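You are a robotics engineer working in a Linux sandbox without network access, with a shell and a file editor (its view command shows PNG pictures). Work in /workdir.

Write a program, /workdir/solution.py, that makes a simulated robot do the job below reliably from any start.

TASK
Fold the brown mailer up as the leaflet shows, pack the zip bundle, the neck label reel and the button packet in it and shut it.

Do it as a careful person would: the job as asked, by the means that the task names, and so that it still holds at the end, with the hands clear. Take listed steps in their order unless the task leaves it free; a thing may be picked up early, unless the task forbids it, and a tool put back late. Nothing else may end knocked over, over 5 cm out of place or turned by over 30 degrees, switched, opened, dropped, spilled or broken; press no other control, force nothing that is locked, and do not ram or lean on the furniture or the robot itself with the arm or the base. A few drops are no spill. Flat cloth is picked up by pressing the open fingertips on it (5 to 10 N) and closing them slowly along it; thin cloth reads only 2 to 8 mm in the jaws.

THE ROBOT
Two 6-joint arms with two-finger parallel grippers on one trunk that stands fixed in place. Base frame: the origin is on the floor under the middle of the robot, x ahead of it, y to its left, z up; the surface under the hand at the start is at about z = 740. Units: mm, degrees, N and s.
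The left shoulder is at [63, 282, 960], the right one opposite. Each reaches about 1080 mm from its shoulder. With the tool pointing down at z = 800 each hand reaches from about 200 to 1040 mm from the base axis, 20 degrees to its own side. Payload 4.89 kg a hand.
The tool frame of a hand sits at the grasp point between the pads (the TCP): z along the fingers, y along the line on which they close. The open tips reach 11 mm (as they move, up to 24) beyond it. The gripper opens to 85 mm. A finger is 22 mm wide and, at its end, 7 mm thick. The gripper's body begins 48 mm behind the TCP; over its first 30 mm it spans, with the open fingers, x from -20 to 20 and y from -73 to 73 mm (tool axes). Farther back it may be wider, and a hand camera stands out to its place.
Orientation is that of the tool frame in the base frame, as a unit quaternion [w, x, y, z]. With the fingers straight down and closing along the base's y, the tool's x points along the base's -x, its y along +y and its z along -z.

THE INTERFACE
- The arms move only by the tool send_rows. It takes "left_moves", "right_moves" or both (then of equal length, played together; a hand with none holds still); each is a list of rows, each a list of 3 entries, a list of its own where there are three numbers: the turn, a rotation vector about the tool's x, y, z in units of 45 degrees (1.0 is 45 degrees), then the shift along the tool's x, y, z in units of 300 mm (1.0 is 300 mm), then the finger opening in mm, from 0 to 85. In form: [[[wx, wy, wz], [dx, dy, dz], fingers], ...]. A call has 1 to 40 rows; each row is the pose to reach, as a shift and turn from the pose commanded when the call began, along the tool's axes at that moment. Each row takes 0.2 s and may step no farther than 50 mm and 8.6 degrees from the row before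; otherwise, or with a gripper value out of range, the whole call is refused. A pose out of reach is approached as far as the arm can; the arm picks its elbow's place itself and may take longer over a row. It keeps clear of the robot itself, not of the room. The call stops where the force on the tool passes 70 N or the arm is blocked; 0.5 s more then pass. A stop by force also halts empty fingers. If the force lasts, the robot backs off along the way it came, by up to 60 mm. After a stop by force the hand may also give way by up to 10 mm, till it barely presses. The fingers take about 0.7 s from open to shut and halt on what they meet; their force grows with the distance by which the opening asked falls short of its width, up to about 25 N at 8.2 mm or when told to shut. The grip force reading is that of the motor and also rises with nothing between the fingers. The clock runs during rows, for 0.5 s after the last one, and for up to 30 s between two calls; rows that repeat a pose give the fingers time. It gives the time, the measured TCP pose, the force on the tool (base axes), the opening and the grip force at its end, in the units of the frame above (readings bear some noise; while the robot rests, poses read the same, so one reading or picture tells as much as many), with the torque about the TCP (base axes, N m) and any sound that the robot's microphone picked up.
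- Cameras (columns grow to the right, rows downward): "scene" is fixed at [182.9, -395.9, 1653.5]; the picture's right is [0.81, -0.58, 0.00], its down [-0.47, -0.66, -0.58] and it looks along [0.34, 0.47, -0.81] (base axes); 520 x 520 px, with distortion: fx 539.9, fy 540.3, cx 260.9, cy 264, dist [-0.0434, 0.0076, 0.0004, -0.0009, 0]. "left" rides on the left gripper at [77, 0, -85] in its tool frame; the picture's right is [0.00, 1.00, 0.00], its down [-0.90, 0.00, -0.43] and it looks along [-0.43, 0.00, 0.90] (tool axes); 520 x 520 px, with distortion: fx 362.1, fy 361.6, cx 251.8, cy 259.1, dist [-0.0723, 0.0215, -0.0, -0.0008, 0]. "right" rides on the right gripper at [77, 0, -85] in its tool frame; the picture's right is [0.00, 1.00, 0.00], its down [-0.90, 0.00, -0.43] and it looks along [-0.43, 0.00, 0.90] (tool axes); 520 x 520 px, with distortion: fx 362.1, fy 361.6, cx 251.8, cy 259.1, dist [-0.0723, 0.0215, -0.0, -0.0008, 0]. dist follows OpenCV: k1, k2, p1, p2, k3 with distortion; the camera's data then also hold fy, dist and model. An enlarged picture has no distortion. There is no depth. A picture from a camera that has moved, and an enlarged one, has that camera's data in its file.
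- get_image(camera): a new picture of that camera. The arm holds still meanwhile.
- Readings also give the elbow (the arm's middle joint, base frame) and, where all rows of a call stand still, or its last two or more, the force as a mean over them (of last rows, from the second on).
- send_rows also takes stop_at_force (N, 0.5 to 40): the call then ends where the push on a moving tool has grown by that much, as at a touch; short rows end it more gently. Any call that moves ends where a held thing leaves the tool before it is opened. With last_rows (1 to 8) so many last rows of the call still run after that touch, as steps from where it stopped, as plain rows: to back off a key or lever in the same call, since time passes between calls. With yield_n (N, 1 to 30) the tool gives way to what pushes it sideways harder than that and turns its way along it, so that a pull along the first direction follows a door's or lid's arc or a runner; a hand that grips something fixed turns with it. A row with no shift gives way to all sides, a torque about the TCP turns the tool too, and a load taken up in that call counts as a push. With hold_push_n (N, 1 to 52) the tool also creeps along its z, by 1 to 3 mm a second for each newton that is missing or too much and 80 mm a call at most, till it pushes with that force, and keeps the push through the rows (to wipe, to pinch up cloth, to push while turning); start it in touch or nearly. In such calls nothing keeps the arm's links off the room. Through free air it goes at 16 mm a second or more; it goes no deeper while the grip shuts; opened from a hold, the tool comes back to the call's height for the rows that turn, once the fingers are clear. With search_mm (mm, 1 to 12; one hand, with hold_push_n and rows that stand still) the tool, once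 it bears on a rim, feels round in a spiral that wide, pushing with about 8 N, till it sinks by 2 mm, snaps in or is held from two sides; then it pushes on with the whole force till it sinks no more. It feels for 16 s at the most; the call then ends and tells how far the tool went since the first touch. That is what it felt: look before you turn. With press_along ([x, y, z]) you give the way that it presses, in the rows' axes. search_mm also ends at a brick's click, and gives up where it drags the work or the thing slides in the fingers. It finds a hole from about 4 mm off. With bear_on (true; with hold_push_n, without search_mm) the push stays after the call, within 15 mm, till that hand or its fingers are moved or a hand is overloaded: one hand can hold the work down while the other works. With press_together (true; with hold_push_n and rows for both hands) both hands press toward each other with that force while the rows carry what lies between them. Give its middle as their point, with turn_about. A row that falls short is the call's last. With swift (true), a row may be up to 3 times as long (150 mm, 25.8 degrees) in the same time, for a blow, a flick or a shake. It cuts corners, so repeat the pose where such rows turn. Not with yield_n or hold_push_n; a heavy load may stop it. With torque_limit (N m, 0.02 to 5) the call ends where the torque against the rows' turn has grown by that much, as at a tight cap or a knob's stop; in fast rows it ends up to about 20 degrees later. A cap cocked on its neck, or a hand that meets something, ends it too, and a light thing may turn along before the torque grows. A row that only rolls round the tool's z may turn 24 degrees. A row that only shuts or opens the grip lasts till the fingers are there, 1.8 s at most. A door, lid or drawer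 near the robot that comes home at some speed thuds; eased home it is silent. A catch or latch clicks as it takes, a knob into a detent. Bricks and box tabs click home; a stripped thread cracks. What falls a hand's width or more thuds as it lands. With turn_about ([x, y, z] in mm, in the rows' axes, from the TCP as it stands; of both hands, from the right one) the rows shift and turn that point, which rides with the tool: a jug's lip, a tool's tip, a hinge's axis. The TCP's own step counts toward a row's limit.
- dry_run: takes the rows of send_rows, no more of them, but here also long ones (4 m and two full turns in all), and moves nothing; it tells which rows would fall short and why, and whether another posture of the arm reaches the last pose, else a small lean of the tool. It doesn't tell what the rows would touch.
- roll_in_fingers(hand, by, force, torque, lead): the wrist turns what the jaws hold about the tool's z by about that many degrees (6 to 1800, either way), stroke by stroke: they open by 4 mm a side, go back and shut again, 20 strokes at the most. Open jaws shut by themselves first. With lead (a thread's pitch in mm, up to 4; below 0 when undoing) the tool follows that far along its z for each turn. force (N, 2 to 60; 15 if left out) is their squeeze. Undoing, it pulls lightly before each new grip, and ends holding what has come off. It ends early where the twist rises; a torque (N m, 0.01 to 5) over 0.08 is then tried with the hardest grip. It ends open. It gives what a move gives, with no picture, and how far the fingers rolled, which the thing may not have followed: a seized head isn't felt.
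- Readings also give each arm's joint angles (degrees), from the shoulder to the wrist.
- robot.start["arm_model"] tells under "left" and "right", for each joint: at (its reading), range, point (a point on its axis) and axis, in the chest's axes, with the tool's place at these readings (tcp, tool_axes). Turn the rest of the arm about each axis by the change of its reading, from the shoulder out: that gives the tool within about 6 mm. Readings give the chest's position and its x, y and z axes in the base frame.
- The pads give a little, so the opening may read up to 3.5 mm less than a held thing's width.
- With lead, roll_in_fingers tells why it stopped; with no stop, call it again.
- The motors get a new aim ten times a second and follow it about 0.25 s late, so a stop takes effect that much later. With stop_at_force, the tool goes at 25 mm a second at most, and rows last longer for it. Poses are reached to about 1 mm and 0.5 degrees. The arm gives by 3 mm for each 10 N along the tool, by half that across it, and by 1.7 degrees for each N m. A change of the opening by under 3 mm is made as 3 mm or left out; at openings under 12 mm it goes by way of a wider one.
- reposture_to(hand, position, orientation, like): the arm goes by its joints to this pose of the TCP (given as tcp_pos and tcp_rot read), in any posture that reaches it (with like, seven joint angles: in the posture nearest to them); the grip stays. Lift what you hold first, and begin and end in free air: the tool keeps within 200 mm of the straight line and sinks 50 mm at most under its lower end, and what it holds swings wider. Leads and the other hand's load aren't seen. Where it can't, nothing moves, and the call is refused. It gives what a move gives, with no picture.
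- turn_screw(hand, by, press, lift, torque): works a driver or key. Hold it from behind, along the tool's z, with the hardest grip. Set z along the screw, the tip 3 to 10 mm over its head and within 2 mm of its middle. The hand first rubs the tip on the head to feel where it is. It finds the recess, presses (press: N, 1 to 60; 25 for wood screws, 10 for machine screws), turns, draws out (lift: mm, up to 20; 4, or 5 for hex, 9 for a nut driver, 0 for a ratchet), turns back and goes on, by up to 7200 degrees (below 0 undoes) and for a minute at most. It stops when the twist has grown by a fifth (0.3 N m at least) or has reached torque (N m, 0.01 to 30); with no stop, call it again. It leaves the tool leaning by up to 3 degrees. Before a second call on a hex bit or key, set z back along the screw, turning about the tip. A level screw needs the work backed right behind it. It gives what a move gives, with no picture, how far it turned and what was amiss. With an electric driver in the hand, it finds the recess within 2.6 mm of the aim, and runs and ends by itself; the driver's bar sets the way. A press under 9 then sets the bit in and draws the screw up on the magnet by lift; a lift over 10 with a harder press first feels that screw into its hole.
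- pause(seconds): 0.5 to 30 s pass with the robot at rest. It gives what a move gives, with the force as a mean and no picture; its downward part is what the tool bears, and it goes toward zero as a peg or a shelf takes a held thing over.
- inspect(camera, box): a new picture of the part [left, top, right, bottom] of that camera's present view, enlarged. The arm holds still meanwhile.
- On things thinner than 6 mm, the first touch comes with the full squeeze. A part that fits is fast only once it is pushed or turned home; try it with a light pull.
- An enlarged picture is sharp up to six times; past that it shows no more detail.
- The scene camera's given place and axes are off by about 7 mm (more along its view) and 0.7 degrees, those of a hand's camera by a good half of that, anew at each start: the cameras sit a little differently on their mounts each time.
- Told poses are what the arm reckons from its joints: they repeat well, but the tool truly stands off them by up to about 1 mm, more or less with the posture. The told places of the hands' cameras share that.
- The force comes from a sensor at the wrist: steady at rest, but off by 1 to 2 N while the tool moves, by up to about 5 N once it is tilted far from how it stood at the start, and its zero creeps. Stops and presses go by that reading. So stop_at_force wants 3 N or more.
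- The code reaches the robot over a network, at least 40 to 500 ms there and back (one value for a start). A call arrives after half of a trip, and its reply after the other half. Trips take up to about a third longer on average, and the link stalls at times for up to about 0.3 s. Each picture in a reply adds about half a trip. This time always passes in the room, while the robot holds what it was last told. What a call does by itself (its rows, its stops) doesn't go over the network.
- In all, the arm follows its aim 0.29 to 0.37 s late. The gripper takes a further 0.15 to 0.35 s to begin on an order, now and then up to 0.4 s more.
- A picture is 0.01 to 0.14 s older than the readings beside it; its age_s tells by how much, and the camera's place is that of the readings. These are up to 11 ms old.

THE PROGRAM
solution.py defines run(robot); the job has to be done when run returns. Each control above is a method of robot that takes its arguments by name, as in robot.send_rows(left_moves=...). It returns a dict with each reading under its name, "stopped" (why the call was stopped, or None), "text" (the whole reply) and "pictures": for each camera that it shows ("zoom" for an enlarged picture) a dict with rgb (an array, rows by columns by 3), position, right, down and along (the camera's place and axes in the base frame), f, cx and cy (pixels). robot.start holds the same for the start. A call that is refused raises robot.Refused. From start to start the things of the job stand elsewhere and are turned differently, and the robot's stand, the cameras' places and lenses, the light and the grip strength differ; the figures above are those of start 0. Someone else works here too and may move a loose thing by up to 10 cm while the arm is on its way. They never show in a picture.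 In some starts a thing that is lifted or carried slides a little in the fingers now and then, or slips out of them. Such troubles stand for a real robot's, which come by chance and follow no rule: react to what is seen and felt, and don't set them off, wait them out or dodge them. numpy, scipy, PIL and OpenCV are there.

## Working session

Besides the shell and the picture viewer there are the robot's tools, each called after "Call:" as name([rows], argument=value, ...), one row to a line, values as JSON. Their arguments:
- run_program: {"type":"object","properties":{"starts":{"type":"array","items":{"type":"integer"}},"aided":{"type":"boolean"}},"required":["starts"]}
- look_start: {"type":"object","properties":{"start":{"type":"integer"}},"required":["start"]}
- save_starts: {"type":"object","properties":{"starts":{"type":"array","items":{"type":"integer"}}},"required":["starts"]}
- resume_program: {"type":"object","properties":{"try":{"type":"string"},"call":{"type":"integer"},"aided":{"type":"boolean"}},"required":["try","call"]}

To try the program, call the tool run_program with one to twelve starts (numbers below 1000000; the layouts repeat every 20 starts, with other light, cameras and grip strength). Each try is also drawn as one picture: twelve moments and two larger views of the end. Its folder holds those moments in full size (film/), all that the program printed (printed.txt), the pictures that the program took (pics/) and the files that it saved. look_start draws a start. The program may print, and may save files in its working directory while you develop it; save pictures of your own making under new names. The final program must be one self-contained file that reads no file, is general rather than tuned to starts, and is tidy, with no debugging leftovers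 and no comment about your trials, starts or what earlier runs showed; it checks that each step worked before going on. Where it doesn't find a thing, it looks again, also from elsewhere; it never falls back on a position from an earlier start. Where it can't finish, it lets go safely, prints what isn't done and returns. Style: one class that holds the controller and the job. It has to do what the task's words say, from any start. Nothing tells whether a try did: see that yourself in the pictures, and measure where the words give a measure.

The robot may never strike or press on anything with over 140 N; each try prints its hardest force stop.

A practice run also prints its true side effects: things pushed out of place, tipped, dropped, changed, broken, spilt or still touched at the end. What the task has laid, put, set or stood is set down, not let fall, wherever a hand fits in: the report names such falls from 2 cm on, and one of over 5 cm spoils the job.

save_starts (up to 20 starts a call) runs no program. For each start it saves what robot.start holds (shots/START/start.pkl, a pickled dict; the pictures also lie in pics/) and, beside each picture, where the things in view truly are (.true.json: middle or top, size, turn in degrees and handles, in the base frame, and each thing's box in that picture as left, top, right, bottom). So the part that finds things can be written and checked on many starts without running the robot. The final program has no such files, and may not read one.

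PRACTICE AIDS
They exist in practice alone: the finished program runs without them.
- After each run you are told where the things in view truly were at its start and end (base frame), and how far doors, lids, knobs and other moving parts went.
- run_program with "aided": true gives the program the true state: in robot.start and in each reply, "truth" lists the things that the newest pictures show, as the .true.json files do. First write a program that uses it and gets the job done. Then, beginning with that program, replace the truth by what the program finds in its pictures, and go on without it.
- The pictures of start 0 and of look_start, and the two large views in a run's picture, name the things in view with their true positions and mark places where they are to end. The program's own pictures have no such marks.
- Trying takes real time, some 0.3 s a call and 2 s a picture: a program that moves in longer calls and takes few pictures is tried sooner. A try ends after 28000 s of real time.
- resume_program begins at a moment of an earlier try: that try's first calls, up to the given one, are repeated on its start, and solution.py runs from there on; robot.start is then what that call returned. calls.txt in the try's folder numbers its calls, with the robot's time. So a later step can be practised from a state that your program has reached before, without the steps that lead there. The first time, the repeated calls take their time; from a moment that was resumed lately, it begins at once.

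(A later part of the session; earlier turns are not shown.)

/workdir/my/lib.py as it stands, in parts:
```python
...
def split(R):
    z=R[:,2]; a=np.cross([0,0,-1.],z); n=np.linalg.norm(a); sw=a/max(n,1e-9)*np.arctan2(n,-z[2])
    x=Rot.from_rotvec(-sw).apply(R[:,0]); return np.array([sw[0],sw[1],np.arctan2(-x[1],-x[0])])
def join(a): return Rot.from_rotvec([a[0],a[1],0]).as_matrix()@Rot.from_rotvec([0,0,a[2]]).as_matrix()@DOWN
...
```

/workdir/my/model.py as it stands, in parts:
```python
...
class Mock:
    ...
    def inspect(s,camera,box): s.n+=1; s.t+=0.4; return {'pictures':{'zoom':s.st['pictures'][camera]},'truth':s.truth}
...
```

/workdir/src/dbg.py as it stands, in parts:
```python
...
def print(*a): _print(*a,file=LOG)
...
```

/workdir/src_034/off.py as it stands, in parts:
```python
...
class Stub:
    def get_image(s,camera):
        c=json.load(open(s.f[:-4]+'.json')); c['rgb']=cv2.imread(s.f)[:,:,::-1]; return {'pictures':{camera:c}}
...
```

View /workdir/runs/035_start67/film.png

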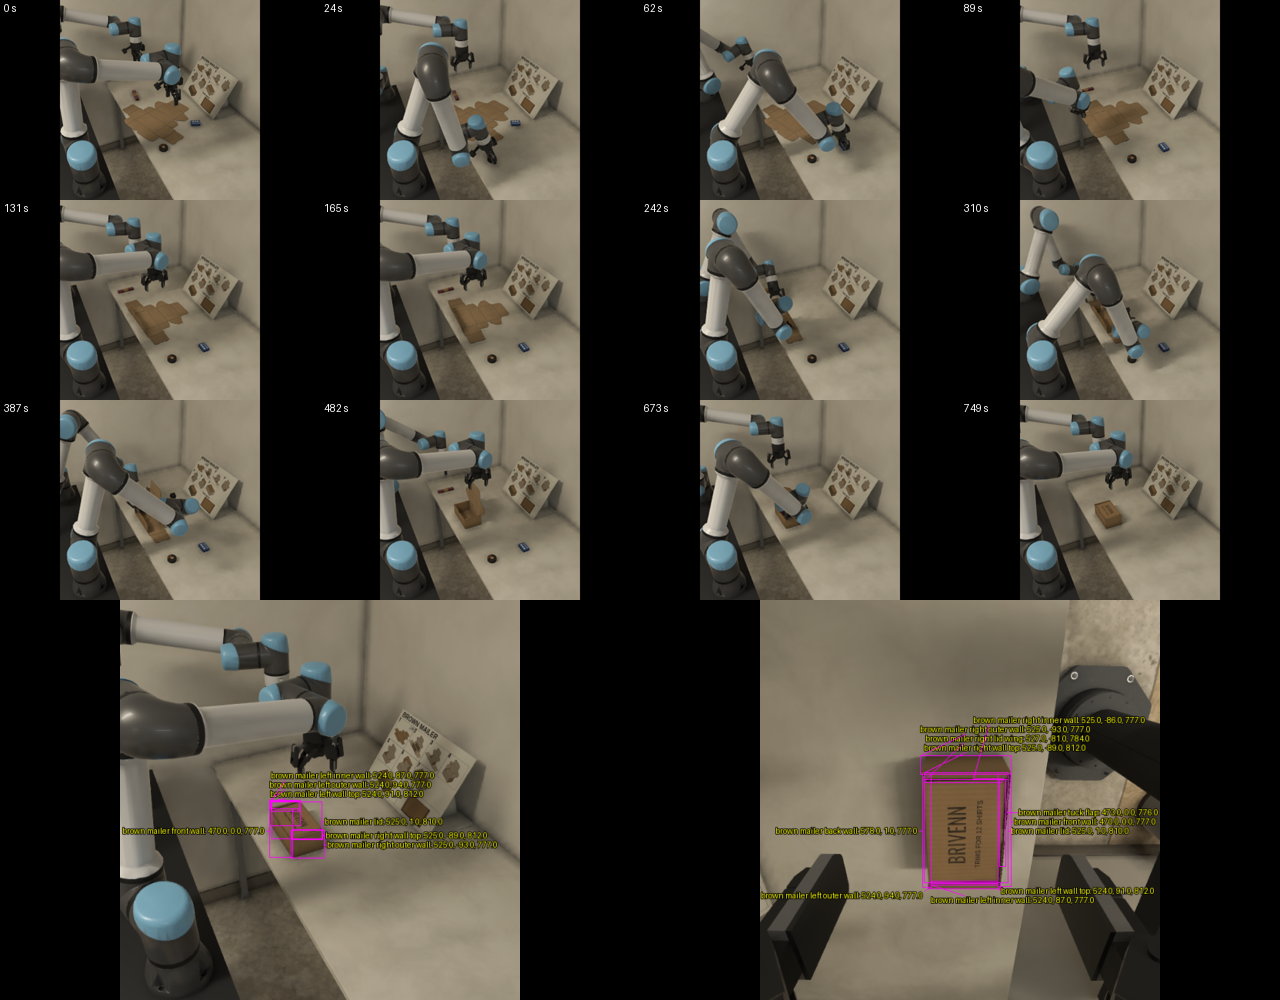

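```bash
cd /workdir; sed -n 135,316p solution.py; echo ...; sed -n 768,915p solution.py; echo ...; sed -n 1205,1248p solution.py
```

```text
class Setback(Exception):
    """A step did not go as it should; the hands let go and it is tried again."""


class Packer:
    """Controls both arms and carries out the job.  A pose is (TCP position, tool axes, finger opening)."""

    def __init__(self, robot):
        self.robot = robot
        self.reading = robot.start
        self.aim = {side: (*self.measured(side), min(self.opening(side), 85.0)) for side in HAND}
        self.clicked = False
        self.table_tint = {}
        self.mounting = {}
        self.edge = None  # the x of the table's front edge
        self.box = {}  # the mailer's x, y and heading, and the angle of each panel by its name
        self.unsure = []  # the panels that were worked on since the last look
        self.goods = {}
        self.carried = None

    # ------------------------------------------------------------------ moving

    def measured(self, side):
        w, x, y, z = self.reading[HAND[side] + '_tcp_rot']
        return np.array(self.reading[HAND[side] + '_tcp_pos'], float), Rotation.from_quat([x, y, z, w]).as_matrix()

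    def opening(self, side):
        return float(self.reading[HAND[side] + '_opening'])

    def resync(self, side):
        """Takes the measured pose for the commanded one, which holds where nothing pushes on the hand."""
        self.aim[side] = (*self.measured(side), self.aim[side][2])

    def note(self, reply):
        self.reading = reply
        self.clicked |= bool(re.search(r'heard:.*click', reply.get('text') or ''))

    def wait(self, seconds):
        self.note(self.robot.pause(seconds=seconds))

    def rows_along(self, paths, speed, spin):
        """Cuts the hands' paths into rows of equal number that keep to the speed and the rate of turn."""
        rows, now = {side: [] for side in paths}, {side: self.aim[side] for side in paths}
        for index in range(max(map(len, paths.values()))):
            goal = {side: path[min(index, len(path) - 1)] for side, path in paths.items()}
            count = 1
            for side in paths:
                turns = [blend(now[side][1], goal[side][1], share) for share in np.linspace(0, 1, 5)]
                seconds = max(np.linalg.norm(goal[side][0] - now[side][0]) / speed,
                              4 * max(map(angle_between, turns, turns[1:])) / spin)
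                count = max(count, int(np.ceil(seconds / 0.2 - 0.01)))
            for side in paths:
                rows[side] += [(now[side][0] + share * (goal[side][0] - now[side][0]),
                                blend(now[side][1], goal[side][1], share), goal[side][2])
                               for share in np.arange(1, count + 1) / count]
            now = goal
        return rows

    def send(self, rows, **options):
        """Sends rows of poses as they are; returns why the call was stopped, or None."""
        moves = {}
        for side, poses in rows.items():
            start, axes, _ = self.aim[side]
            moves[HAND[side] + '_moves'] = [
                [(Rotation.from_matrix(axes.T @ turned).as_rotvec() / (np.pi / 4)).tolist(),
                 (axes.T @ (position - start) / 300).tolist(), float(np.clip(opening, 0, 85))]
                for position, turned, opening in poses]
        self.note(self.robot.send_rows(**moves, **options))
        self.aim.update({side: poses[-1] for side, poses in rows.items()})
        return self.reading['stopped']

    def move_both(self, paths, speed=150, spin=40):
        """Moves the hands along their paths.  A load that leaves the fingers stops a call, but not the move."""
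        while all(paths.values()):
            rows = self.rows_along(paths, speed, spin)
            done, stopped = 40, self.send({side: poses[:40] for side, poses in rows.items()})
            if stopped:
                row = re.search(r'row (\d+)', stopped)
                done = int(row.group(1)) - 1 if row else 0
                for side in paths:
                    self.aim[side] = (*self.measured(side), rows[side][done][2])
                if 'left the tool' not in stopped:
                    raise Setback(stopped)
            paths = {side: poses[done:] for side, poses in rows.items()}
        for side in paths:
            if np.linalg.norm(self.measured(side)[0] - self.aim[side][0]) > 25:
                raise Setback(f'the {HAND[side]} hand fell short of its pose')

    def move(self, side, path, speed=150, spin=40):
        self.move_both({side: path}, speed, spin)

    def touch(self, side, pose, force, speed=12):
        """Moves straight toward the pose until the push has grown by that force; returns the way left over."""
        start = self.aim[side][0]
        rows = self.rows_along({side: [pose]}, max(speed, np.linalg.norm(pose[0] - start) / 7.9), 40)
        stopped = self.send(rows, stop_at_force=force)
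        if not stopped:
            return 0.0
        way = unit(pose[0] - start)
        left_over = max((pose[0] - self.measured(side)[0]) @ way, 0.0)
        self.aim[side] = (pose[0] - left_over * way, *pose[1:])
        return left_over

    def grip(self, side, opening):
        self.move(side, [(*self.aim[side][:2], opening)])
        return self.opening(side)

    def in_mailer_frame(self, at):
        return (turn(Z, -self.box['heading']) @ (at[0] - self.box['x'], at[1] - self.box['y'], 0))[:2]

    def in_base_frame(self, point):
        return (self.box['x'], self.box['y'], TABLE) + turn(Z, self.box['heading']) @ point

    def shifted(self, pose, u=0, v=0, z=0, opening=None):
        """The pose moved along the mailer's axes."""
        shift = turn(Z, self.box['heading']) @ (u, v, z)
        return pose[0] + shift, pose[1], pose[2] if opening is None else opening

    def tip(self, point, along, x, opening=0, offset=None, frame=None):
        """The pose that has the fingertips, or the tool's point at offset, at a point in the mailer's frame."""
        frame = frame or self.box
        heading = turn(Z, frame['heading'])
        axes = heading @ pointing(along, x)
        offset = finger_reach(opening) * Z if offset is None else offset
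        return (frame['x'], frame['y'], TABLE) + heading @ point - axes @ offset, axes, opening

    def against(self, point, normal, along, x, opening, finger):
        """The pose in which one finger (+1 or -1 on the tool's y) bears on a face at a point, without entering it."""
        axes, reach = pointing(along, x), finger_reach(opening)
        corners = np.array([(width, finger * (opening / 2 + thickness), reach - back) for width in (-11, 11)
                            for thickness, back in ((0, 0), (4.8, 0), (12, 6.5))]) @ axes.T
        end = axes @ (0, finger * (opening / 2 + 2.4), reach)
        return self.tip(point - end - normal * ((corners - end) @ normal).min(), along, x, opening, np.zeros(3))

    def press_down(self, side, pose, force, approach):
        """Comes down on the card at the pose and keeps pressing there while the other hand works."""
        self.move(side, approach + [self.shifted(pose, z=11)], 200)
        if not 0 < self.touch(side, self.shifted(pose, z=-11), 7) < 19:
            raise Setback('the holding hand did not meet the card where it should')
        self.send({side: [self.aim[side]] * 5}, hold_push_n=force, bear_on=True,
                  press_along=(-self.aim[side][1][2]).tolist())
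        self.resync(side)

    def stop_pressing(self, side, height, outward=0):
        self.send(self.rows_along({side: [self.shifted(self.aim[side], z=25),
                                          self.shifted(self.aim[side], v=side * outward, z=height + 12)]}, 150, 40))
        self.resync(side)

    def view_pose(self, side):
        return np.array([self.box['x'] + 15, self.box['y'] + side * 140, TABLE + 320]), pointing(-Z, side * V), 85

    def stand_back(self, sides):
        """Takes the hands round the mailer to where they look down on it from either side."""
        paths = {}
        for side in sides:
            (position, axes, opening), view = self.aim[side], self.view_pose(side)
            if position[2] > TABLE + 280:
                paths[side] = [self.aim[side], view] if len(sides) > 1 else [view]
            else:
                aside = self.box['y'] + side * max(side * (position[1] - self.box['y']), 190)
                height = max(position[2] + 20, TABLE + 190)
                paths[side] = [(np.array([position[0], aside, height]), blend(axes, view[1], 0.5), opening), view]
        self.move_both(paths, 230)
        for side in sides:
            if np.linalg.norm(self.measured(side)[0] - self.aim[side][0]) > 0.9:
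                self.resync(side)

    def let_go(self):
        """Sets down what is carried, opens what is gripped, and backs both hands out along their fingers."""
        if self.carried:
            self.put_aside()
        for side in HAND:
            self.resync(side)
            position, axes, _ = self.aim[side]
            if position[2] < TABLE + 280:
                opening = min(self.opening(side) + 22, 85) if self.opening(side) > 1.5 else 0
                self.grip(side, opening)
                self.send(self.rows_along({side: [(position - 80 * axes[:, 2] + 15 * Z, axes, opening)]}, 80, 40))
                self.resync(side)
        self.stand_back(HAND)

    # ------------------------------------------------------------------ seeing
...
    # ------------------------------------------------------------------ raising the front and back walls

    def bring_to_edge(self):
        """Slides the blank under a fingertip on each side flap till its front wall overhangs the table's edge."""
        def on_flap(side, share, z):
            x, y, heading = now + share * miss
            spot = (x, y, TABLE + z + finger_reach(0)) + turn(Z, heading) @ V * side * 150
            return spot, pointing(-Z, side * V), 0

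        for _ in range(5):
            now = np.array([self.box[key] for key in ('x', 'y', 'heading')])
            miss = (max(self.edge + 95, 394), 0, 0) - now
            overhang = self.edge + 125 - self.box['x'] - 40 * sin(self.box['heading'])
            if 14 < overhang < min(42, self.edge - 262) and (np.abs(miss[1:]) < (25, 6)).all():
                return True
            self.move_both({side: [on_flap(side, 0, 150), on_flap(side, 0, 24)] for side in HAND}, 200)
            for side in HAND:
                if not 0 < self.touch(side, on_flap(side, 0, -8), 5, 20) < 18:
                    raise Setback('a fingertip did not meet the flat blank')
            self.move_both({side: [on_flap(side, 0, -4)] for side in HAND})
            shares = np.linspace(0.15, 1.05, 7)
            self.move_both({side: [on_flap(side, share, -4) for share in shares] for side in HAND}, 60)
            self.move_both({side: [on_flap(side, 1.05, z) for z in (20, 150)] for side in HAND})
            self.box.update(zip(('x', 'y', 'heading'), now + miss))
            self.look(reach=80)
        return False

    def raise_front(self):
        """One hand holds the floor; the other lifts the front wall from below and creases it well past upright."""
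        def push(angle, lean=28):
            along = leaning(-lean, 0)
            inward = np.sign(pointing(along, -V)[0, 1])
            if angle >= 74:
                point, _ = outer_face('front', {'front': angle}, -113, -40)
                return self.tip(point, along, -V, 0, (0, 4.8 * inward, 23.8))
            point, _ = outer_face('front', {'front': angle}, -125, -40)
            return self.tip(point, along, -V, 0, (0, 11 * inward, 7.8))

        start = max(self.box.get('front', 0) - 10, 0)
        if not start and not self.bring_to_edge():
            return False
        ready = self.shifted(push(start, 12), u=-10)
        hold = self.tip((21, 0, 3), leaning(17, 17), V)
        self.move(-1, [self.shifted(ready, u=-25, v=-60, z=170)], 230)
        self.press_down(1, hold, 45, [self.shifted(hold, z=110)])
        self.unsure = ['front']
        self.move(-1, [self.shifted(ready, u=-20, z=90), self.shifted(ready, z=30), ready], 200)
        angles = (0, 5, 10, 15, 20, 30, 40, 50, 60, 70, 80, 90, 100, 110, 120, 131, 142)
        self.move(-1, [push(start)] + [push(angle) for angle in angles if angle > start], 55)
        self.wait(25 if start else 18)
        back = push(70)
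        self.move(-1, [push(angle) for angle in (130, 119, 108, 97, 86, 75)] + [self.shifted(back, u=-15)], 100)
        self.move(-1, [self.shifted(back, u=-15, v=-150, z=120)], 230)
        self.stop_pressing(1, 100)
        self.box['front'] = 82
        self.look()
        return self.box['front'] > 76

    def front_hold(self, angle, opening, frame, roll=0, about=0, lift=0, depth=30):
        """The left hand on the front wall standing at that angle, with the mailer rolled about the line v = about."""
        upward, rolled, axis = Z * sin(angle) - U * cos(angle), turn(U, -roll), V * about
        point = np.array([-54, 30, HALF_CARD + lift]) + upward * (71 - depth)
        if opening:
            upward = turn(V, -6 if depth > 0 else -10) @ upward
        return self.tip(rolled @ (point - axis) + axis, rolled @ -(upward * cos(15) + V * sin(15)), rolled @ V,
                        opening, 23.8 * Z, frame)

    def pinch(self, side, approach):
        self.move(side, approach, 200)
        if not 1.5 < self.grip(side, 0) < 9:
            raise Setback('the holding hand missed the wall')

    def pinch_front(self):
        angle = self.box['front']
        above, astride = (self.front_hold(angle, 36, self.box, depth=depth) for depth in (-12, 30))
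        self.pinch(1, [self.shifted(above, -45, 70, 110), self.shifted(above, -45, 0, 20), above, astride,
                       self.front_hold(angle, 0, self.box)[:2] + (22,)])

    def release_front(self, frame, angle):
        self.grip(1, 22)
        above, astride = (self.front_hold(angle, 36, frame, depth=depth) for depth in (-12, 30))
        self.move(1, [astride, above, self.shifted(above, u=-45, z=25)])

    def work_place(self, heading=0.0):
        return {'x': float(np.clip(520, self.edge + 105, self.edge + 145)), 'y': 0.0, 'heading': heading}

    def lift_back(self):
        """Tilts the blank by its front wall to get a finger under the far end, and gives the back its first bend."""
        along = turn(Z, 10) @ leaning(0, -66)
        axes, front = pointing(along, V), self.box['front']

        def under(angle, sag=1):
            point, normal = outer_face('tuck flap', {'back': angle, 'lid': 9 * sag, 'tuck flap': 3 * sag}, 264, -78)
            point = point + normal * (11 * abs(axes[:, 0] @ normal) + 12 * abs(axes[:, 1] @ normal)) + along * 28
            return self.tip(np.maximum(point, (-np.inf, -np.inf, 14)), along, V)

        self.unsure = ['back', 'rocked']
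        self.pinch_front()
        frame = {**self.work_place(), 'x': self.edge + 95}
        self.box.update(frame)
        start = under(0, 0)
        self.move(1, [self.front_hold(front, 0, frame, lift=2)], 60, 20)
        self.move_both({1: [self.front_hold(front, 0, frame, roll=13, about=200)],
                        -1: [self.shifted(start, v=-45, z=120)]}, 230)
        self.move(-1, [self.shifted(start, v=-45), start])
        self.move(1, [self.front_hold(front, 0, frame)], 60, 15)
        self.grip(1, 36)
        hold = self.tip((0, -10, 3), leaning(-8, 25), -U)
        self.press_down(1, hold, 45, [self.front_hold(front, 36, frame, depth=-30), self.shifted(hold, z=97)])
        self.move(-1, [under(angle) for angle in (6, 12, 20, 30, 40, 50, 60, 70, 80)], 100)
        self.move(-1, [under(angle, 0) for angle in (65, 50, 33, 24)] + [self.shifted(under(24, 0), v=-90)])
        self.stop_pressing(1, 100)
        self.box.update(back=0, rocked=30)
        self.look()
        return self.box['back'] + self.box['rocked'] > 20

    def raise_back(self):
        """With the left flap held down, a finger behind the lid creases the back wall well past upright."""
        def push(angle, bend=8):
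            point, _ = outer_face('lid', {'back': angle, 'lid': bend}, 254 if angle <= 80 else 214, -60)
            point += (11, 0, -34 if angle <= 80 else 0)
            return self.tip(np.maximum(point, (-np.inf, -np.inf, 6)), leaning(0, -45), -U)

        self.box['back'] += self.box.pop('rocked', 0)
        self.unsure = ['back', 'rocked']
        start = min(self.box['back'] - 13, 60)
        hold = self.tip((9, 159, 3), leaning(0, 33), V, 70)
        self.press_down(1, hold, 45, [self.shifted(hold, v=40, z=170), self.shifted(hold, z=107)])
        first = push(start, 0)
        self.move(-1, [self.shifted(first, v=-130, z=150), self.shifted(first, v=-130), first], 200)
        self.move(-1, [push(angle) for angle in (45, 60, 70, 80, 95, 110, 125, 139) if angle > start], 120)
        self.wait(14)
        self.move(-1, [push(angle, 0) for angle in (125, 110, 95, 80, 66)] + [self.shifted(push(66, 0), v=-150, z=30)])
        self.stop_pressing(1, 110, 30)
        self.box['back'] = 78
        self.look()
        return self.box['back'] > 68 and self.box.pop('rocked') < 6

    # ------------------------------------------------------------------ closing the sides

    def back_hold(self, angle, opening, frame, roll=0, about=0, lift=0, out=0):
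        """The right hand, from the side, on the back wall and its ear; arguments as for the front hold."""
        upward, rolled, axis = U * cos(angle) + Z * sin(angle), turn(U, roll), -V * about
        along = V * cos(20) - upward * sin(20)
        point = np.array([54, -76, HALF_CARD + lift]) + upward * 42 - along * out
        return self.tip(rolled @ (point - axis) + axis, rolled @ along, rolled @ upward, opening, 23.8 * Z, frame)

    def squeeze(self, side, name, angles, u, radius, yaw, opening):
...

    # ------------------------------------------------------------------ the job

    def attempt(self, step, *arguments):
        """Runs a step till its own check says that it has worked, five times at the most."""
        upset = False
        for _ in range(5):
            try:
                if upset:
                    self.let_go()
                    self.note_goods(self.look(reach=120))
                    upset = False
                if step(*arguments):
                    return True
            except (Setback, self.robot.Refused) as trouble:
                print('Setback:', trouble)
                upset = True
        return False

    def do_job(self):
        steps = [('making room', self.make_room),
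                 ('raising the front wall', self.raise_front),
                 ('lifting the back wall', self.lift_back),
                 ('raising the back wall', self.raise_back),
                 ('closing the left side', self.close_side, 1),
                 ('closing the right side', self.close_side, -1),
                 *((f'packing the {name}', self.pack, name) for name in SLOTS),
                 ('bending the tuck flap', self.bend_flap),
                 ('folding the right wing', self.fold_wing, -1),
                 ('folding the left wing', self.fold_wing, 1),
                 ('shutting the lid', self.shut)]
        try:
            self.survey()
            while steps and self.attempt(*steps[0][1:]):
                steps.pop(0)
            if steps:
                self.let_go()
        except (Setback, self.robot.Refused) as trouble:
            print('Giving up:', trouble)
        print('Not done: ' + ', '.join(step[0] for step in steps) if steps else 'The mailer is packed and shut.')


def run(robot):
    Packer(robot).do_job()
```

```bash
cd /workdir/src; cat mk.sh; echo ----; cat dbg.py; echo ----; cat res.py; echo ----; ls
```

```text
#!/bin/bash
# mk.sh final | mk.sh [extra python lines]
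cd /workdir/src
if [ "$1" = final ]; then cat p0.py p1.py p2.py p2b.py p3.py p4.py > ../solution.py
else (cat p0.py p1.py p2.py p2b.py p3.py dbg.py; for l in "$@"; do echo "$l"; done) > ../solution.py; fi
----


# ---------------- practice wrapper (not part of the final program)
import pickle, traceback
np.set_printoptions(suppress=True,precision=1,linewidth=250)
LOG=open('log.txt','w',buffering=1); _print=print
def print(*a): _print(*a,file=LOG)
TN={'front wall':'front','back wall':'back','lid':'lid','tuck flap':'tuck flap'}
for _h in ('left','right'):
    TN.update({f'{_h} front ear':f'{_h} front ear',f'{_h} back ear':f'{_h} back ear',f'{_h} lid wing':f'{_h} wing',f'{_h} outer wall':f'{_h} outer',f'{_h} wall top':f'{_h} top',f'{_h} inner wall':f'{_h} inner'})
def short(k): return ''.join(w[0] for w in k.split()[:-1])+{'wing':'W','outer':'O','top':'T','inner':'I','lid':'Lid','flap':'F'}.get(k.split()[-1],k.split()[-1][0])
class Spy:
    def __init__(s,robot): s.r=robot; s.start=robot.start; s.Refused=robot.Refused; s.n=0; s.T={}; s.seen=[]; s.take(robot.start)
    def take(s,r):
        t=r.get('truth')
        if t:
            if isinstance(t,dict): t=t['things']
            s.seen=[]
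            for x in t: k=x['name'].replace('brown mailer ',''); k=TN.get(k,k); s.T[k]=x; s.seen.append(k)
        return r
    def __getattr__(s,name):
        def f(**kw): s.n+=1; return s.take(getattr(s.r,name)(**kw))
        return f
class Debug(Packer):
    TRUTH=False; VERBOSE=(); HOLDER_PICS=False
    def __init__(s,robot): super().__init__(Spy(robot)); s.box=dict(x=0,y=0,heading=0); s.stage=''; s.looks=[]; s.pics=[]
    def true(s):
        T=s.robot.T
        if 'brown mailer' not in T: return None
        m=T['brown mailer']; st=dict(x=m['centre'][0],y=m['centre'][1],heading=wrapped(m['yaw']+90))
        st.update({k:T[k]['now'] for k in s.robot.seen if 'now' in T[k]}); return st
    def angs(s,st): return ' '.join(f'{short(k)}={st[k]:.0f}' for k in (*PANELS,'rocked') if k in st and abs(st[k])>1.5)
    def tr(s):
        t=s.true()
        if not t: return ''
        m=s.robot.T['brown mailer']; return f"c{s.in_mailer_frame((t['x'],t['y']))} z{m['centre'][2]-740:.0f} h{t['heading']-s.box['heading']:.0f} "+s.angs(t)
    def send(s,rows,**o):
        r=super().send(rows,**o); M=turn(Z,-s.box['heading']); import sys
        f=sys._getframe(1)
        while f.f_code.co_name in ('move','move_both','grip','touch'): f=f.f_back
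        print(f'  #{s.robot.n} {f.f_code.co_name}:{f.f_lineno}',*[f"|{HAND[h][0]} p{np.r_[s.in_mailer_frame(s.measured(h)[0]),s.measured(h)[0][2]-740].round()} e{M@(s.measured(h)[0]-s.aim[h][0])} F{(M@s.reading[HAND[h]+'_force']).round()} o{s.opening(h):.1f}" for h in rows],s.tr(),*([] if not r else ['STOP '+('touch' if 'changed by as' in r else r[:110])]),*re.findall(r'heard:.*',s.reading.get('text') or ''))
        return r
    def picture(s,side):
        v=super().picture(side); s.pics.append((s.robot.n,side)); s.seen_all=getattr(s,'seen_all',{}); s.seen_all.update(s.true() or {}); return v
    def look(s,sides=HAND,reach=40,low=False):
        unsure=list(s.unsure)
        before=dict(s.box); s.seen_all={}; k=len(s.pics); err=None; s.last_look=None
        if s.TRUTH:
            s.stand_back(sides); views=[s.picture(h) for h in sides]
            if len(sides)==1: s.picture(-list(sides)[0])
            s.box={**before,**{k:v for k,v in s.seen_all.items() if 'inner' not in k}}
        else:
            try: views=super().look(sides,reach,low)
            except Setback as e: err=e
        t=dict(s.seen_all)
        s.looks.append(dict(stage=s.stage,before=before,after=dict(s.box),true=t,pics=s.pics[k:],sides=list(sides),unsure=list(unsure),reach=reach,low=low))
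        pickle.dump(dict(looks=s.looks,tint=s.table_tint,mounting=s.mounting,edge=s.edge),open('looks.pkl','wb'))
        print(f'LOOK #{s.robot.n} {s.stage}',np.array([s.box[k] for k in ('x','y','heading')]),s.angs(s.box),s.last_look and '(%d %.2f)'%s.last_look,
              *([] if s.TRUTH or not t else ['ERR',np.array([s.box[k]-t[k] for k in ('x','y','heading')]),' '.join(f'{short(k)}{s.box[k]-t[k]:+.0f}' for k in PANELS if k in t and k in s.box and abs(s.box[k]-t[k])>3)]))
        if err: raise err
        return views
    def refined(s,views,state):
        r=super().refined(views,state); s.last_look=(r[1],s.agreement(views,r[0])[1]); return r
    def note_goods(s,views):
        r=super().note_goods(views); print('GOODS',{k[:3]:(s.goods[k].at,round(s.goods[k].yaw),*([s.goods[k].at-s.robot.T[k]['centre'][:2]] if k in s.robot.T else [])) for k in r}); return r
    def attempt(s,step,*a):
        s.stage=step.__name__+''.join(f' {x}' for x in a)
        if type(s.robot.r).__name__=='M': s.robot.r.tag=s.stage
        print(f"== {s.stage} t={s.reading['time']:.0f} call {s.robot.n} edge {s.edge}")
        pickle.dump({k:getattr(s,k) for k in ('box','goods','edge','mounting','table_tint','aim')},open(f'state_{s.robot.n:03d}.pkl','wb'))
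        def once(*a):
            r=step(*a); print('RESULT',s.stage,r); return r
        return super().attempt(once,*a)
def run(robot):
    P=Debug(robot)
    if type(robot).__name__=='M': robot.attach(P,globals())
    try: P.do_job()
    except Exception: print(traceback.format_exc()); _print('CRASH')
----

def resumed(robot,d,state,look=None):
    P=Debug(robot); d='/workdir/runs/'+d
    for k,v in pickle.load(open(f'{d}/state_{state:03d}.pkl','rb')).items(): setattr(P,k,v)
    if look is not None:
        P.box=[L for L in pickle.load(open(d+'/looks.pkl','rb'))['looks'] if L['pics'][-1][0]==look][0]['after']
        for h in HAND: P.aim[h]=(*P.measured(h),0 if P.opening(h)<5 else min(85,P.opening(h)))
    return P
----
dbg.py
ed.py
inj.py
mk.sh
mock.py
off.py
p0.py
p1.py
p2.py
p2b.py
p3.py
p4.py
res.py
t1.py
t2.py
t3.py
```

```bash
cd /workdir; cp solution.py final_035.py; cmp final_035.py runs/035_start67/solution.py && echo same
cat > solution.py <<'E'
import numpy as np
def run(robot):
    r = robot.start
    print(r['text'])
    for cam in ('scene', 'left', 'right'):
        q = robot.get_image(camera=cam)
    t = q.get('truth')
    t = t['things'] if isinstance(t, dict) else t
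    for x in t or []:
        print(x['name'], np.round(x['centre']), x.get('yaw'), x.get('now'))
    robot.inspect(camera='scene', box=[100, 150, 360, 410])
E
```

```text
same
```

Call:
resume_program(try="035_start67", call=69, aided=true)

```text
start 67: the program crashed; ended at 153 s after 3 calls; force stops 1, the hardest at 76 N; side effects: trims box front is still touched; picture: runs/036_start67/film.png
truly, at the start (base frame, mm): brown mailer middle [523.0, -47.0, 741.0], turned -71.0 degrees; zip bundle middle [545.0, 291.0, 748.0], turned 82.0 degrees; brown mailer inside top [527.0, -45.0, 743.0], turned -71.0 degrees; neck label reel middle [494.0, -296.0, 748.0], turned -2.0 degrees; button packet middle [773.0, -183.0, 748.0], turned 158.0 degrees; brown mailer right inner wall middle [590.0, -241.0, 741.0], turned to 0.0 degrees (shut 90.0, open 0.0); brown mailer right wall top middle [578.0, -205.0, 741.0], turned to 0.0 degrees (shut 90.0, open 0.0); brown mailer right outer wall middle [565.0, -169.0, 741.0], turned to -0.0 degrees (shut 90.0, open 0.0); brown mailer right front ear middle [477.0, -183.0, 741.0], turned to -0.0 degrees (shut 90.0, open 0.0); brown mailer left inner wall middle [456.0, 148.0, 741.0], turned to 0.0 degrees (shut 90.0, open 0.0); brown mailer left back ear middle [570.0, 90.0, 741.0], turned to 0.0 degrees (shut 90.0, open 0.0); brown mailer left wall top middle [469.0, 112.0, 741.0], turned to 0.0 degrees (shut 90.0, open 0.0); brown mailer right back ear middle [644.0, -126.0, 741.0], turned to 0.0 degrees (shut 90.0, open 0.0); brown mailer left lid wing middle [656.0, 113.0, 741.0], turned to 0.0 degrees (shut 90.0, open 0.0); brown mailer left outer wall middle [481.0, 75.0, 741.0], turned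 to -0.0 degrees (shut 90.0, open 0.0); brown mailer front wall middle [439.0, -76.0, 741.0], turned to 0.0 degrees (shut 90.0, open 0.0)
truly, at the end (base frame, mm): brown mailer middle [504.0, 10.0, 742.0], turned -93.0 degrees; zip bundle middle [502.0, 391.0, 748.0], turned 0.0 degrees; brown mailer inside top [508.0, 10.0, 743.0], turned -93.0 degrees; neck label reel middle [500.0, -390.0, 748.0], turned 30.0 degrees; button packet middle [702.0, -389.0, 748.0], turned -90.0 degrees; brown mailer front wall middle [443.0, 13.0, 776.0], turned to 77.7 degrees (shut 90.0, open 0.0); brown mailer tuck flap middle [765.0, -4.0, 742.0], turned to -0.0 degrees (shut 90.0, open 0.0); brown mailer right lid wing middle [675.0, -108.0, 742.0], turned to 1.1 degrees (shut 90.0, open 0.0); brown mailer left front ear middle [449.0, 127.0, 775.0], turned to -0.9 degrees (shut 90.0, open 0.0); brown mailer lid middle [681.0, 0.0, 742.0], turned to 0.1 degrees (shut 90.0, open 0.0); brown mailer left outer wall middle [511.0, 139.0, 742.0], turned to 0.3 degrees (shut 90.0, open 0.0); brown mailer right front ear middle [436.0, -101.0, 775.0], turned to -0.9 degrees (shut 90.0, open 0.0); brown mailer right back ear middle [586.0, -109.0, 742.0], turned to 0.5 degrees (shut 90.0, open 0.0); brown mailer left wall top middle [513.0, 177.0, 742.0], turned to 0.3 degrees (shut 90.0, open 0.0); brown mailer back wall middle [594.0, 5.0, 742.0], turned to -0.1 degrees (shut 90.0, open 0.0); brown mailer right outer wall middle [497.0, -119.0, 742.0], turned to 0.2 degrees (shut 90.0, open 0.0)
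truly, parts that move: brown mailer right inner wall turns from 90 (shut) to 0 (open) degrees: 0 at the start, 0 to 0 on the way, -0 at the end; brown mailer right wall top turns from 90 (shut) to 0 (open) degrees: 0 at the start, 0 to 0.2 on the way, 0.2 at the end; brown mailer right outer wall turns from 90 (shut) to 0 (open) degrees: -0 at the start, -0 to 0.2 on the way, 0.2 at the end; brown mailer right front ear turns from 90 (shut) to 0 (open) degrees: -0 at the start, -10.1 to -0 on the way, -0.9 at the end; brown mailer left inner wall turns from 90 (shut) to 0 (open) degrees: 0 at the start, 0 to 0 on the way, -0 at the end; brown mailer left back ear turns from 90 (shut) to 0 (open) degrees: 0 at the start, 0 to 0.1 on the way, 0 at the end; brown mailer left wall top turns from 90 (shut) to 0 (open) degrees: 0 at the start, 0 to 0.3 on the way, 0.3 at the end; brown mailer right back ear turns from 90 (shut) to 0 (open) degrees: 0 at the start, 0 to 0.5 on the way, 0.5 at the end
time: 152.7
left_tcp_pos: [434.9, 41.8, 835.9]
left_tcp_rot: [0.137, 0.703, 0.696, -0.05]
left_force: [-1.3, 0.4, 3.0]
left_mean force: [-1.33, 0.21, 3.08]
left_moment: [0.12, -0.02, 0.03]
left_opening: 0.0
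left_grip_force: 24.9
left_joint angles: [25.6, 17.2, 0.0, 127.7, 157.9, 79.3, -63.8]
left_elbow: [170.0, 358.9, 1366.3]
right_tcp_pos: [757.0, -74.7, 764.1]
right_tcp_rot: [-0.481, 0.658, 0.52, 0.257]
right_force: [-2.4, -1.7, -0.1]
right_mean force: [-2.46, -1.72, -0.24]
right_moment: [0.13, -0.04, -0.33]
right_opening: 0.0
right_grip_force: 25.1
right_joint angles: [-0.5, 59.2, 0.0, 75.7, 112.5, 26.1, 88.8]
right_elbow: [425.0, -416.1, 1176.8]
left joints allow a turn about the tool's z of: [110.0, -230.0]
chest position: [-0.0, -0.1, 960.1]
chest axes: [[1.0, 0.0, 0.0001], [0.0, 1.0, 0.0], [-0.0001, 0.0, 1.0]]
stops so far: 1, the hardest at 76 N
brown mailer [504.  10. 742.] -93.0 None
zip bundle [502. 391. 748.] 0.0 None
Traceback (most recent call last):
  File "solution.py", line 10, in run
    print(x['name'], np.round(x['centre']), x.get('yaw'), x.get('now'))
                              ~^^^^^^^^^^
KeyError: 'centre'
```

```bash
cd /workdir; cat > solution.py <<'E'
import numpy as np
def run(robot):
    r = robot.start
    print('STOPPED:', r.get('stopped'))
    print('\n'.join(l for l in r['text'].split('\n') if any(k in l for k in ('time', 'left_tcp_pos', 'left_force', 'left_open', 'heard', 'stop'))))
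    robot.inspect(camera='scene', box=[100, 150, 360, 410])
    robot.get_image(camera='left')
E
sed -n 926,1082p final_035.py; sed -n 1084,1140p final_035.py
```

```text
                opening = opening / 2 + (position - corner) @ axes[:, 1] * finger + 0.5
        return self.against(point, normal, along, Z, opening, finger)

    def turn_in(self, side, at, last):
        """Creases an ear or a wing to the last angle; at(angle, opening, farther from the hinge) gives the poses.

        An open fingertip curls under a push from outside, so the first bend is made with the fingers shut.
        """
        wide = at(100)[2] + 6
        self.move(side, [at(angle, 0, -2) for angle in (0, 20, 40, 60, 80, 105)], 60)
        self.move(side, [at(80, 0, -2), at(55, 0, -2), at(42, wide, 3)[:2] + (0,)], 80)
        self.grip(side, wide)
        self.move(side, [at(60, wide, 3), at(80, wide, 1.5), at(102, wide)], 50)
        self.move(side, [at(angle) for angle in (116, 131, last)], 40)
        self.wait(3)
        position, _, opening = self.aim[side]
        jammed = np.linalg.norm(self.measured(side)[0] - position) > 5 or abs(self.opening(side) - opening) > 7
        free = at(70, wide)
        self.move(side, [at(125), at(98, wide), free, self.shifted(free, v=side * 55, z=15)], 100)
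        if jammed:
            raise Setback('the fingers jammed on an ear or a wing')

    def fold_ear(self, side, wall):
        name, end = f'{HAND[side]} {wall} ear', 1 if wall == 'back' else -1

        def at(angle, opening=None, farther=0, standing=max(self.box[wall], 88)):
            yaw = np.interp(angle, (40, 148), (0, 16)) if wall == 'back' else 0
            radius = np.interp(angle, (102, 148), (39, 42)) + farther
            return self.squeeze(side, name, {wall: standing, name: angle}, 82 * end, radius, yaw, opening)

        if self.box.get(name, 0) < 70:
            first = at(0, 0, -2, self.box[wall] - 3)
            self.move(side, [self.shifted(first, 14 * end, side * 35, 10), self.shifted(first, u=14 * end)], 200)
            self.turn_in(side, at, 148)
            self.box[name] = 85

    def on_inner_wall(self, side, angle, roll, lean, radius, opening=None):
        """The inner finger on the inner wall; with no opening given, the outer one lies behind the outer wall."""
        angles = {HAND[side] + ' outer': angle, HAND[side] + ' top': roll / 2}
        point, normal = outer_face(HAND[side] + ' inner', angles, -12, side * (171.2 + radius))
        along = leaning(0, side * lean)
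        if opening is None:
            opening = 30
            for _ in range(4):
                position, axes, _ = self.against(point, normal, along, -U, opening, -side)
                other = position + axes @ (0, side * opening / 2, finger_reach(opening))
                opening += (95.2 - side * self.in_mailer_frame(other)[1]) / cos(lean)
        return self.against(point, normal, along, -U, opening, -side)

    def raise_flap(self, side, hold):
        """While the other hand tilts the mailer, a finger gets under the side flap, stands it up and bends it in."""
        def under_end(angle, roll):
            angles = {HAND[side] + ' outer': angle, HAND[side] + ' top': roll / 2}
            point, _ = outer_face(HAND[side] + ' inner', angles, -12, side * 240)
            position, axes, opening = self.tip(point, leaning(0, side * 40), -U, 0, (0, -side * 12, 1.8))
            return np.maximum(position, (-np.inf, -np.inf, TABLE + 23)), axes, opening

        start = self.shifted(under_end(0, 0), v=-side * 12)
        self.move(side, [self.shifted(self.aim[side], v=side * 10, z=35)])
        self.move_both({-side: [hold(tilted=True)], side: [self.shifted(start, v=side * 42, z=60)]}, 200)
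        self.move(side, [self.shifted(start, v=side * 42), start])
        self.move(-side, [hold()], 60, 15)
        self.move(side, [under_end(angle, 12) for angle in (12, 20, 30, 40)]
                  + [self.on_inner_wall(side, angle, 14, lean, 40, opening)
                     for angle, lean, opening in ((50, 40, 0), (65, 38, 15), (80, 30, 35), (90, 25, 50))], 90)
        self.move(side, [self.on_inner_wall(side, 90, roll, 25, 40, 52) for roll in (30, 50, 70)]
                  + [self.on_inner_wall(side, 90, 90, 22, 36)], 60)

    def catch_flap(self, side):
        """Takes a side flap that has sprung back half way between the open fingers and stands it up again."""
        name, path = HAND[side] + ' outer', []
        for angle, lean, opening in ((30, 58, 82), (50, 52, 76), (65, 42, 68), (78, 32, 58), (90, 22, 48)):
            point, normal = outer_face(name, {name: angle}, -12, side * 151)
            path.append(self.against(point, normal, leaning(0, side * lean), -U, opening, side))
        self.move(side, [self.shifted(path[0], v=side * 50, z=130), self.shifted(path[0], v=side * 40, z=25)], 200)
        self.move(side, path, 50)

    def astride(self, side, opening, z):
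        """The fingers either side of the side wall, with the outer one on it."""
        return self.tip((-12, side * (95.2 - max(opening, 10) / 2), z), -Z, -U, opening)

    def latch_wall(self, side):
        """Pinches the inner wall to the outer one, pushes its tabs down into the slots and presses the wall's top.

        The arm gives, so an aim a little below the table makes a steady push of about 30 N.
        """
        self.clicked = False
        self.move(side, [self.astride(side, 44, 22)], 40)
        for opening in (44, 34, 25, 17, 11, 0):
            self.move(side, [self.astride(side, opening, 8)] * 2, 40)
        closed = self.opening(side) < 14
        if closed:
            self.move(side, [self.astride(side, 0, z) for z in (-6, -6, 8)], 20)
        self.grip(side, 26)
        self.move(side, [self.astride(side, 10, z)[:2] + (26,) for z in (8, 92)], 100)
        self.grip(side, 0)
        self.move(side, [self.astride(side, 0, 82)], 60)
        for force in (20, 25, 28):
            self.touch(side, self.shifted(self.astride(side, 0, 60), v=-side), force)
        self.move(side, [self.shifted(self.aim[side], z=45)], 100)
        self.move(side, [self.shifted(self.aim[side], -25, side * 60, 30)])
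        self.box.update({f'{HAND[side]} {part}': 90 for part in ('outer', 'top', 'front ear', 'back ear')},
                        front=90, back=90)
        return closed

    def close_side(self, side):
        """The other hand holds a wall upright while this one turns both ears in and rolls the side wall over them."""
        frame, outer = self.work_place(), HAND[side] + ' outer'
        standing = self.box.get(outer, 0)
        if side > 0:
            angle = self.box['back']
            outside = self.back_hold(angle, 40, self.box, out=85)
            self.pinch(-1, [self.shifted(outside, z=110), outside, self.back_hold(angle, 40, self.box)])

            def hold(tilted=False):
                if tilted:
                    return self.back_hold(80, 0, frame, roll=7, about=150, lift=8)
                return self.back_hold(87, 0, frame, lift=-2)

            self.move(-1, [self.back_hold(angle, 0, frame, lift=3), hold()], 60, 20)
            self.box.update(frame, back=87)
        else:
            self.pinch_front()

            def hold(tilted=False):
                if tilted:
                    return self.front_hold(90, 0, frame, roll=9, about=150)
                return self.front_hold(90, 0, frame, lift=-2)

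            self.move(1, [self.front_hold(self.box['front'], 0, frame, lift=1), hold()], 60, 20)
            self.box.update(frame, front=90)
        self.look([side])
        self.unsure = [outer, HAND[side] + ' top'] + ['back'] * (side > 0)
        if standing < 28:
            self.move(side, [self.tip((60, side * 185, 150), leaning(0, side * 50), Z)], 230)
            for wall in ('back', 'front'):
                self.fold_ear(side, wall)
            self.raise_flap(side, hold)
        elif standing < 80:
            self.catch_flap(side)
        if standing < 80:
            for step in ((105, 16, 36), (120, 10, 38), (135, 5, 41), (150, 0, 48)):
                self.move(side, [self.on_inner_wall(side, 90, *step)], 40)
        else:
            self.move(side, [self.shifted(self.astride(side, 44, 130), v=side * 50), self.astride(side, 44, 90)], 200)
        closed = self.latch_wall(side)
        if side > 0:
            self.grip(-1, 38)
            self.move(-1, [self.back_hold(88, 38, frame, out=95)])
        else:
            self.release_front(frame, 90)
        self.look()
        return closed and self.box[outer] >= 80 and (self.clicked or standing >= 80)

    # ------------------------------------------------------------------ shutting the lid

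    def bend_flap(self):
        def on_flap(angle, opening, out=0):
            rotation, offset = panel_frames({**self.box, 'tuck flap': angle})['tuck flap']
            along = V * cos(5) - rotation[:, 0] * sin(5)
            return self.tip(rotation @ (271.6, -56, 0) + offset - along * out, along, rotation[:, 0], opening, 23.8 * Z)

        self.pinch_front()
        frame = self.work_place(27)
        self.move(1, [self.front_hold(90, 0, frame)], 60, 20)
        self.box.update(frame)
        self.look([-1])
        start, self.unsure = self.box['tuck flap'], ['tuck flap']
        self.pinch(-1, [self.shifted(on_flap(start, 40, 80), z=50), on_flap(start, 40, 60), on_flap(start, 40)])
        self.move(-1, [on_flap(angle, 0) for angle in (15, 30, 45, 60, 75, 90, 105, 114) if angle > start])
        self.wait(3)
        self.move(-1, [on_flap(angle, 0) for angle in (100, 85, 68)])
        self.grip(-1, 30)
        self.move(-1, [on_flap(68, 30, 110)])
        self.move(-1, [self.tip((70, -190, 210), leaning(0, -60), Z, 30)])
        frame = self.work_place()
        self.move(1, [self.front_hold(90, 0, frame)], 60, 20)
        self.box.update(frame)
        self.box['tuck flap'] = 65
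        self.release_front(frame, 90)
        self.look()
        return self.box['tuck flap'] > 52

    def hold_side_wall(self):
        """The right hand presses the mailer down by the top of its side wall, clear of the lid's way."""
        hold = self.tip((0, -85.5, 77), leaning(0, -24), -V, 70, (-11, 0, finger_reach(70)))
        self.press_down(-1, hold, 25, [self.shifted(hold, -30, -110, 130), self.shifted(hold, 0, -45, 36)])

    def fold_wing(self, side):
        name = HAND[side] + ' wing'

        def at(angle, opening=None, farther=0):
            lid = np.interp(angle, (0, 20, 40, 105), (0, 8, 8, 2)) if opening == 0 else 2
            return self.squeeze(side, name, {'back': 88, 'lid': lid, name: angle}, 187, 48 + farther, 0, opening)

        frame = self.work_place()
        if side > 0:
            self.hold_side_wall()
        else:
            self.pinch_front()
            self.move(1, [self.front_hold(90, 0, frame, lift=-2)], 60, 20)
            self.box.update(frame)
        first, self.unsure = self.shifted(at(0, 0), u=16), [name]
        self.move(side, [self.shifted(first, v=side * 45, z=70), self.shifted(first, v=side * 45, z=10), first], 200)
        self.turn_in(side, at, 158)
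        if side > 0:
            self.stop_pressing(-1, 30, 60)
        else:
            self.release_front(frame, 90)
        self.box[name] = 90
        self.look()
        return self.box[name] > 80

    def open_lid(self):
```

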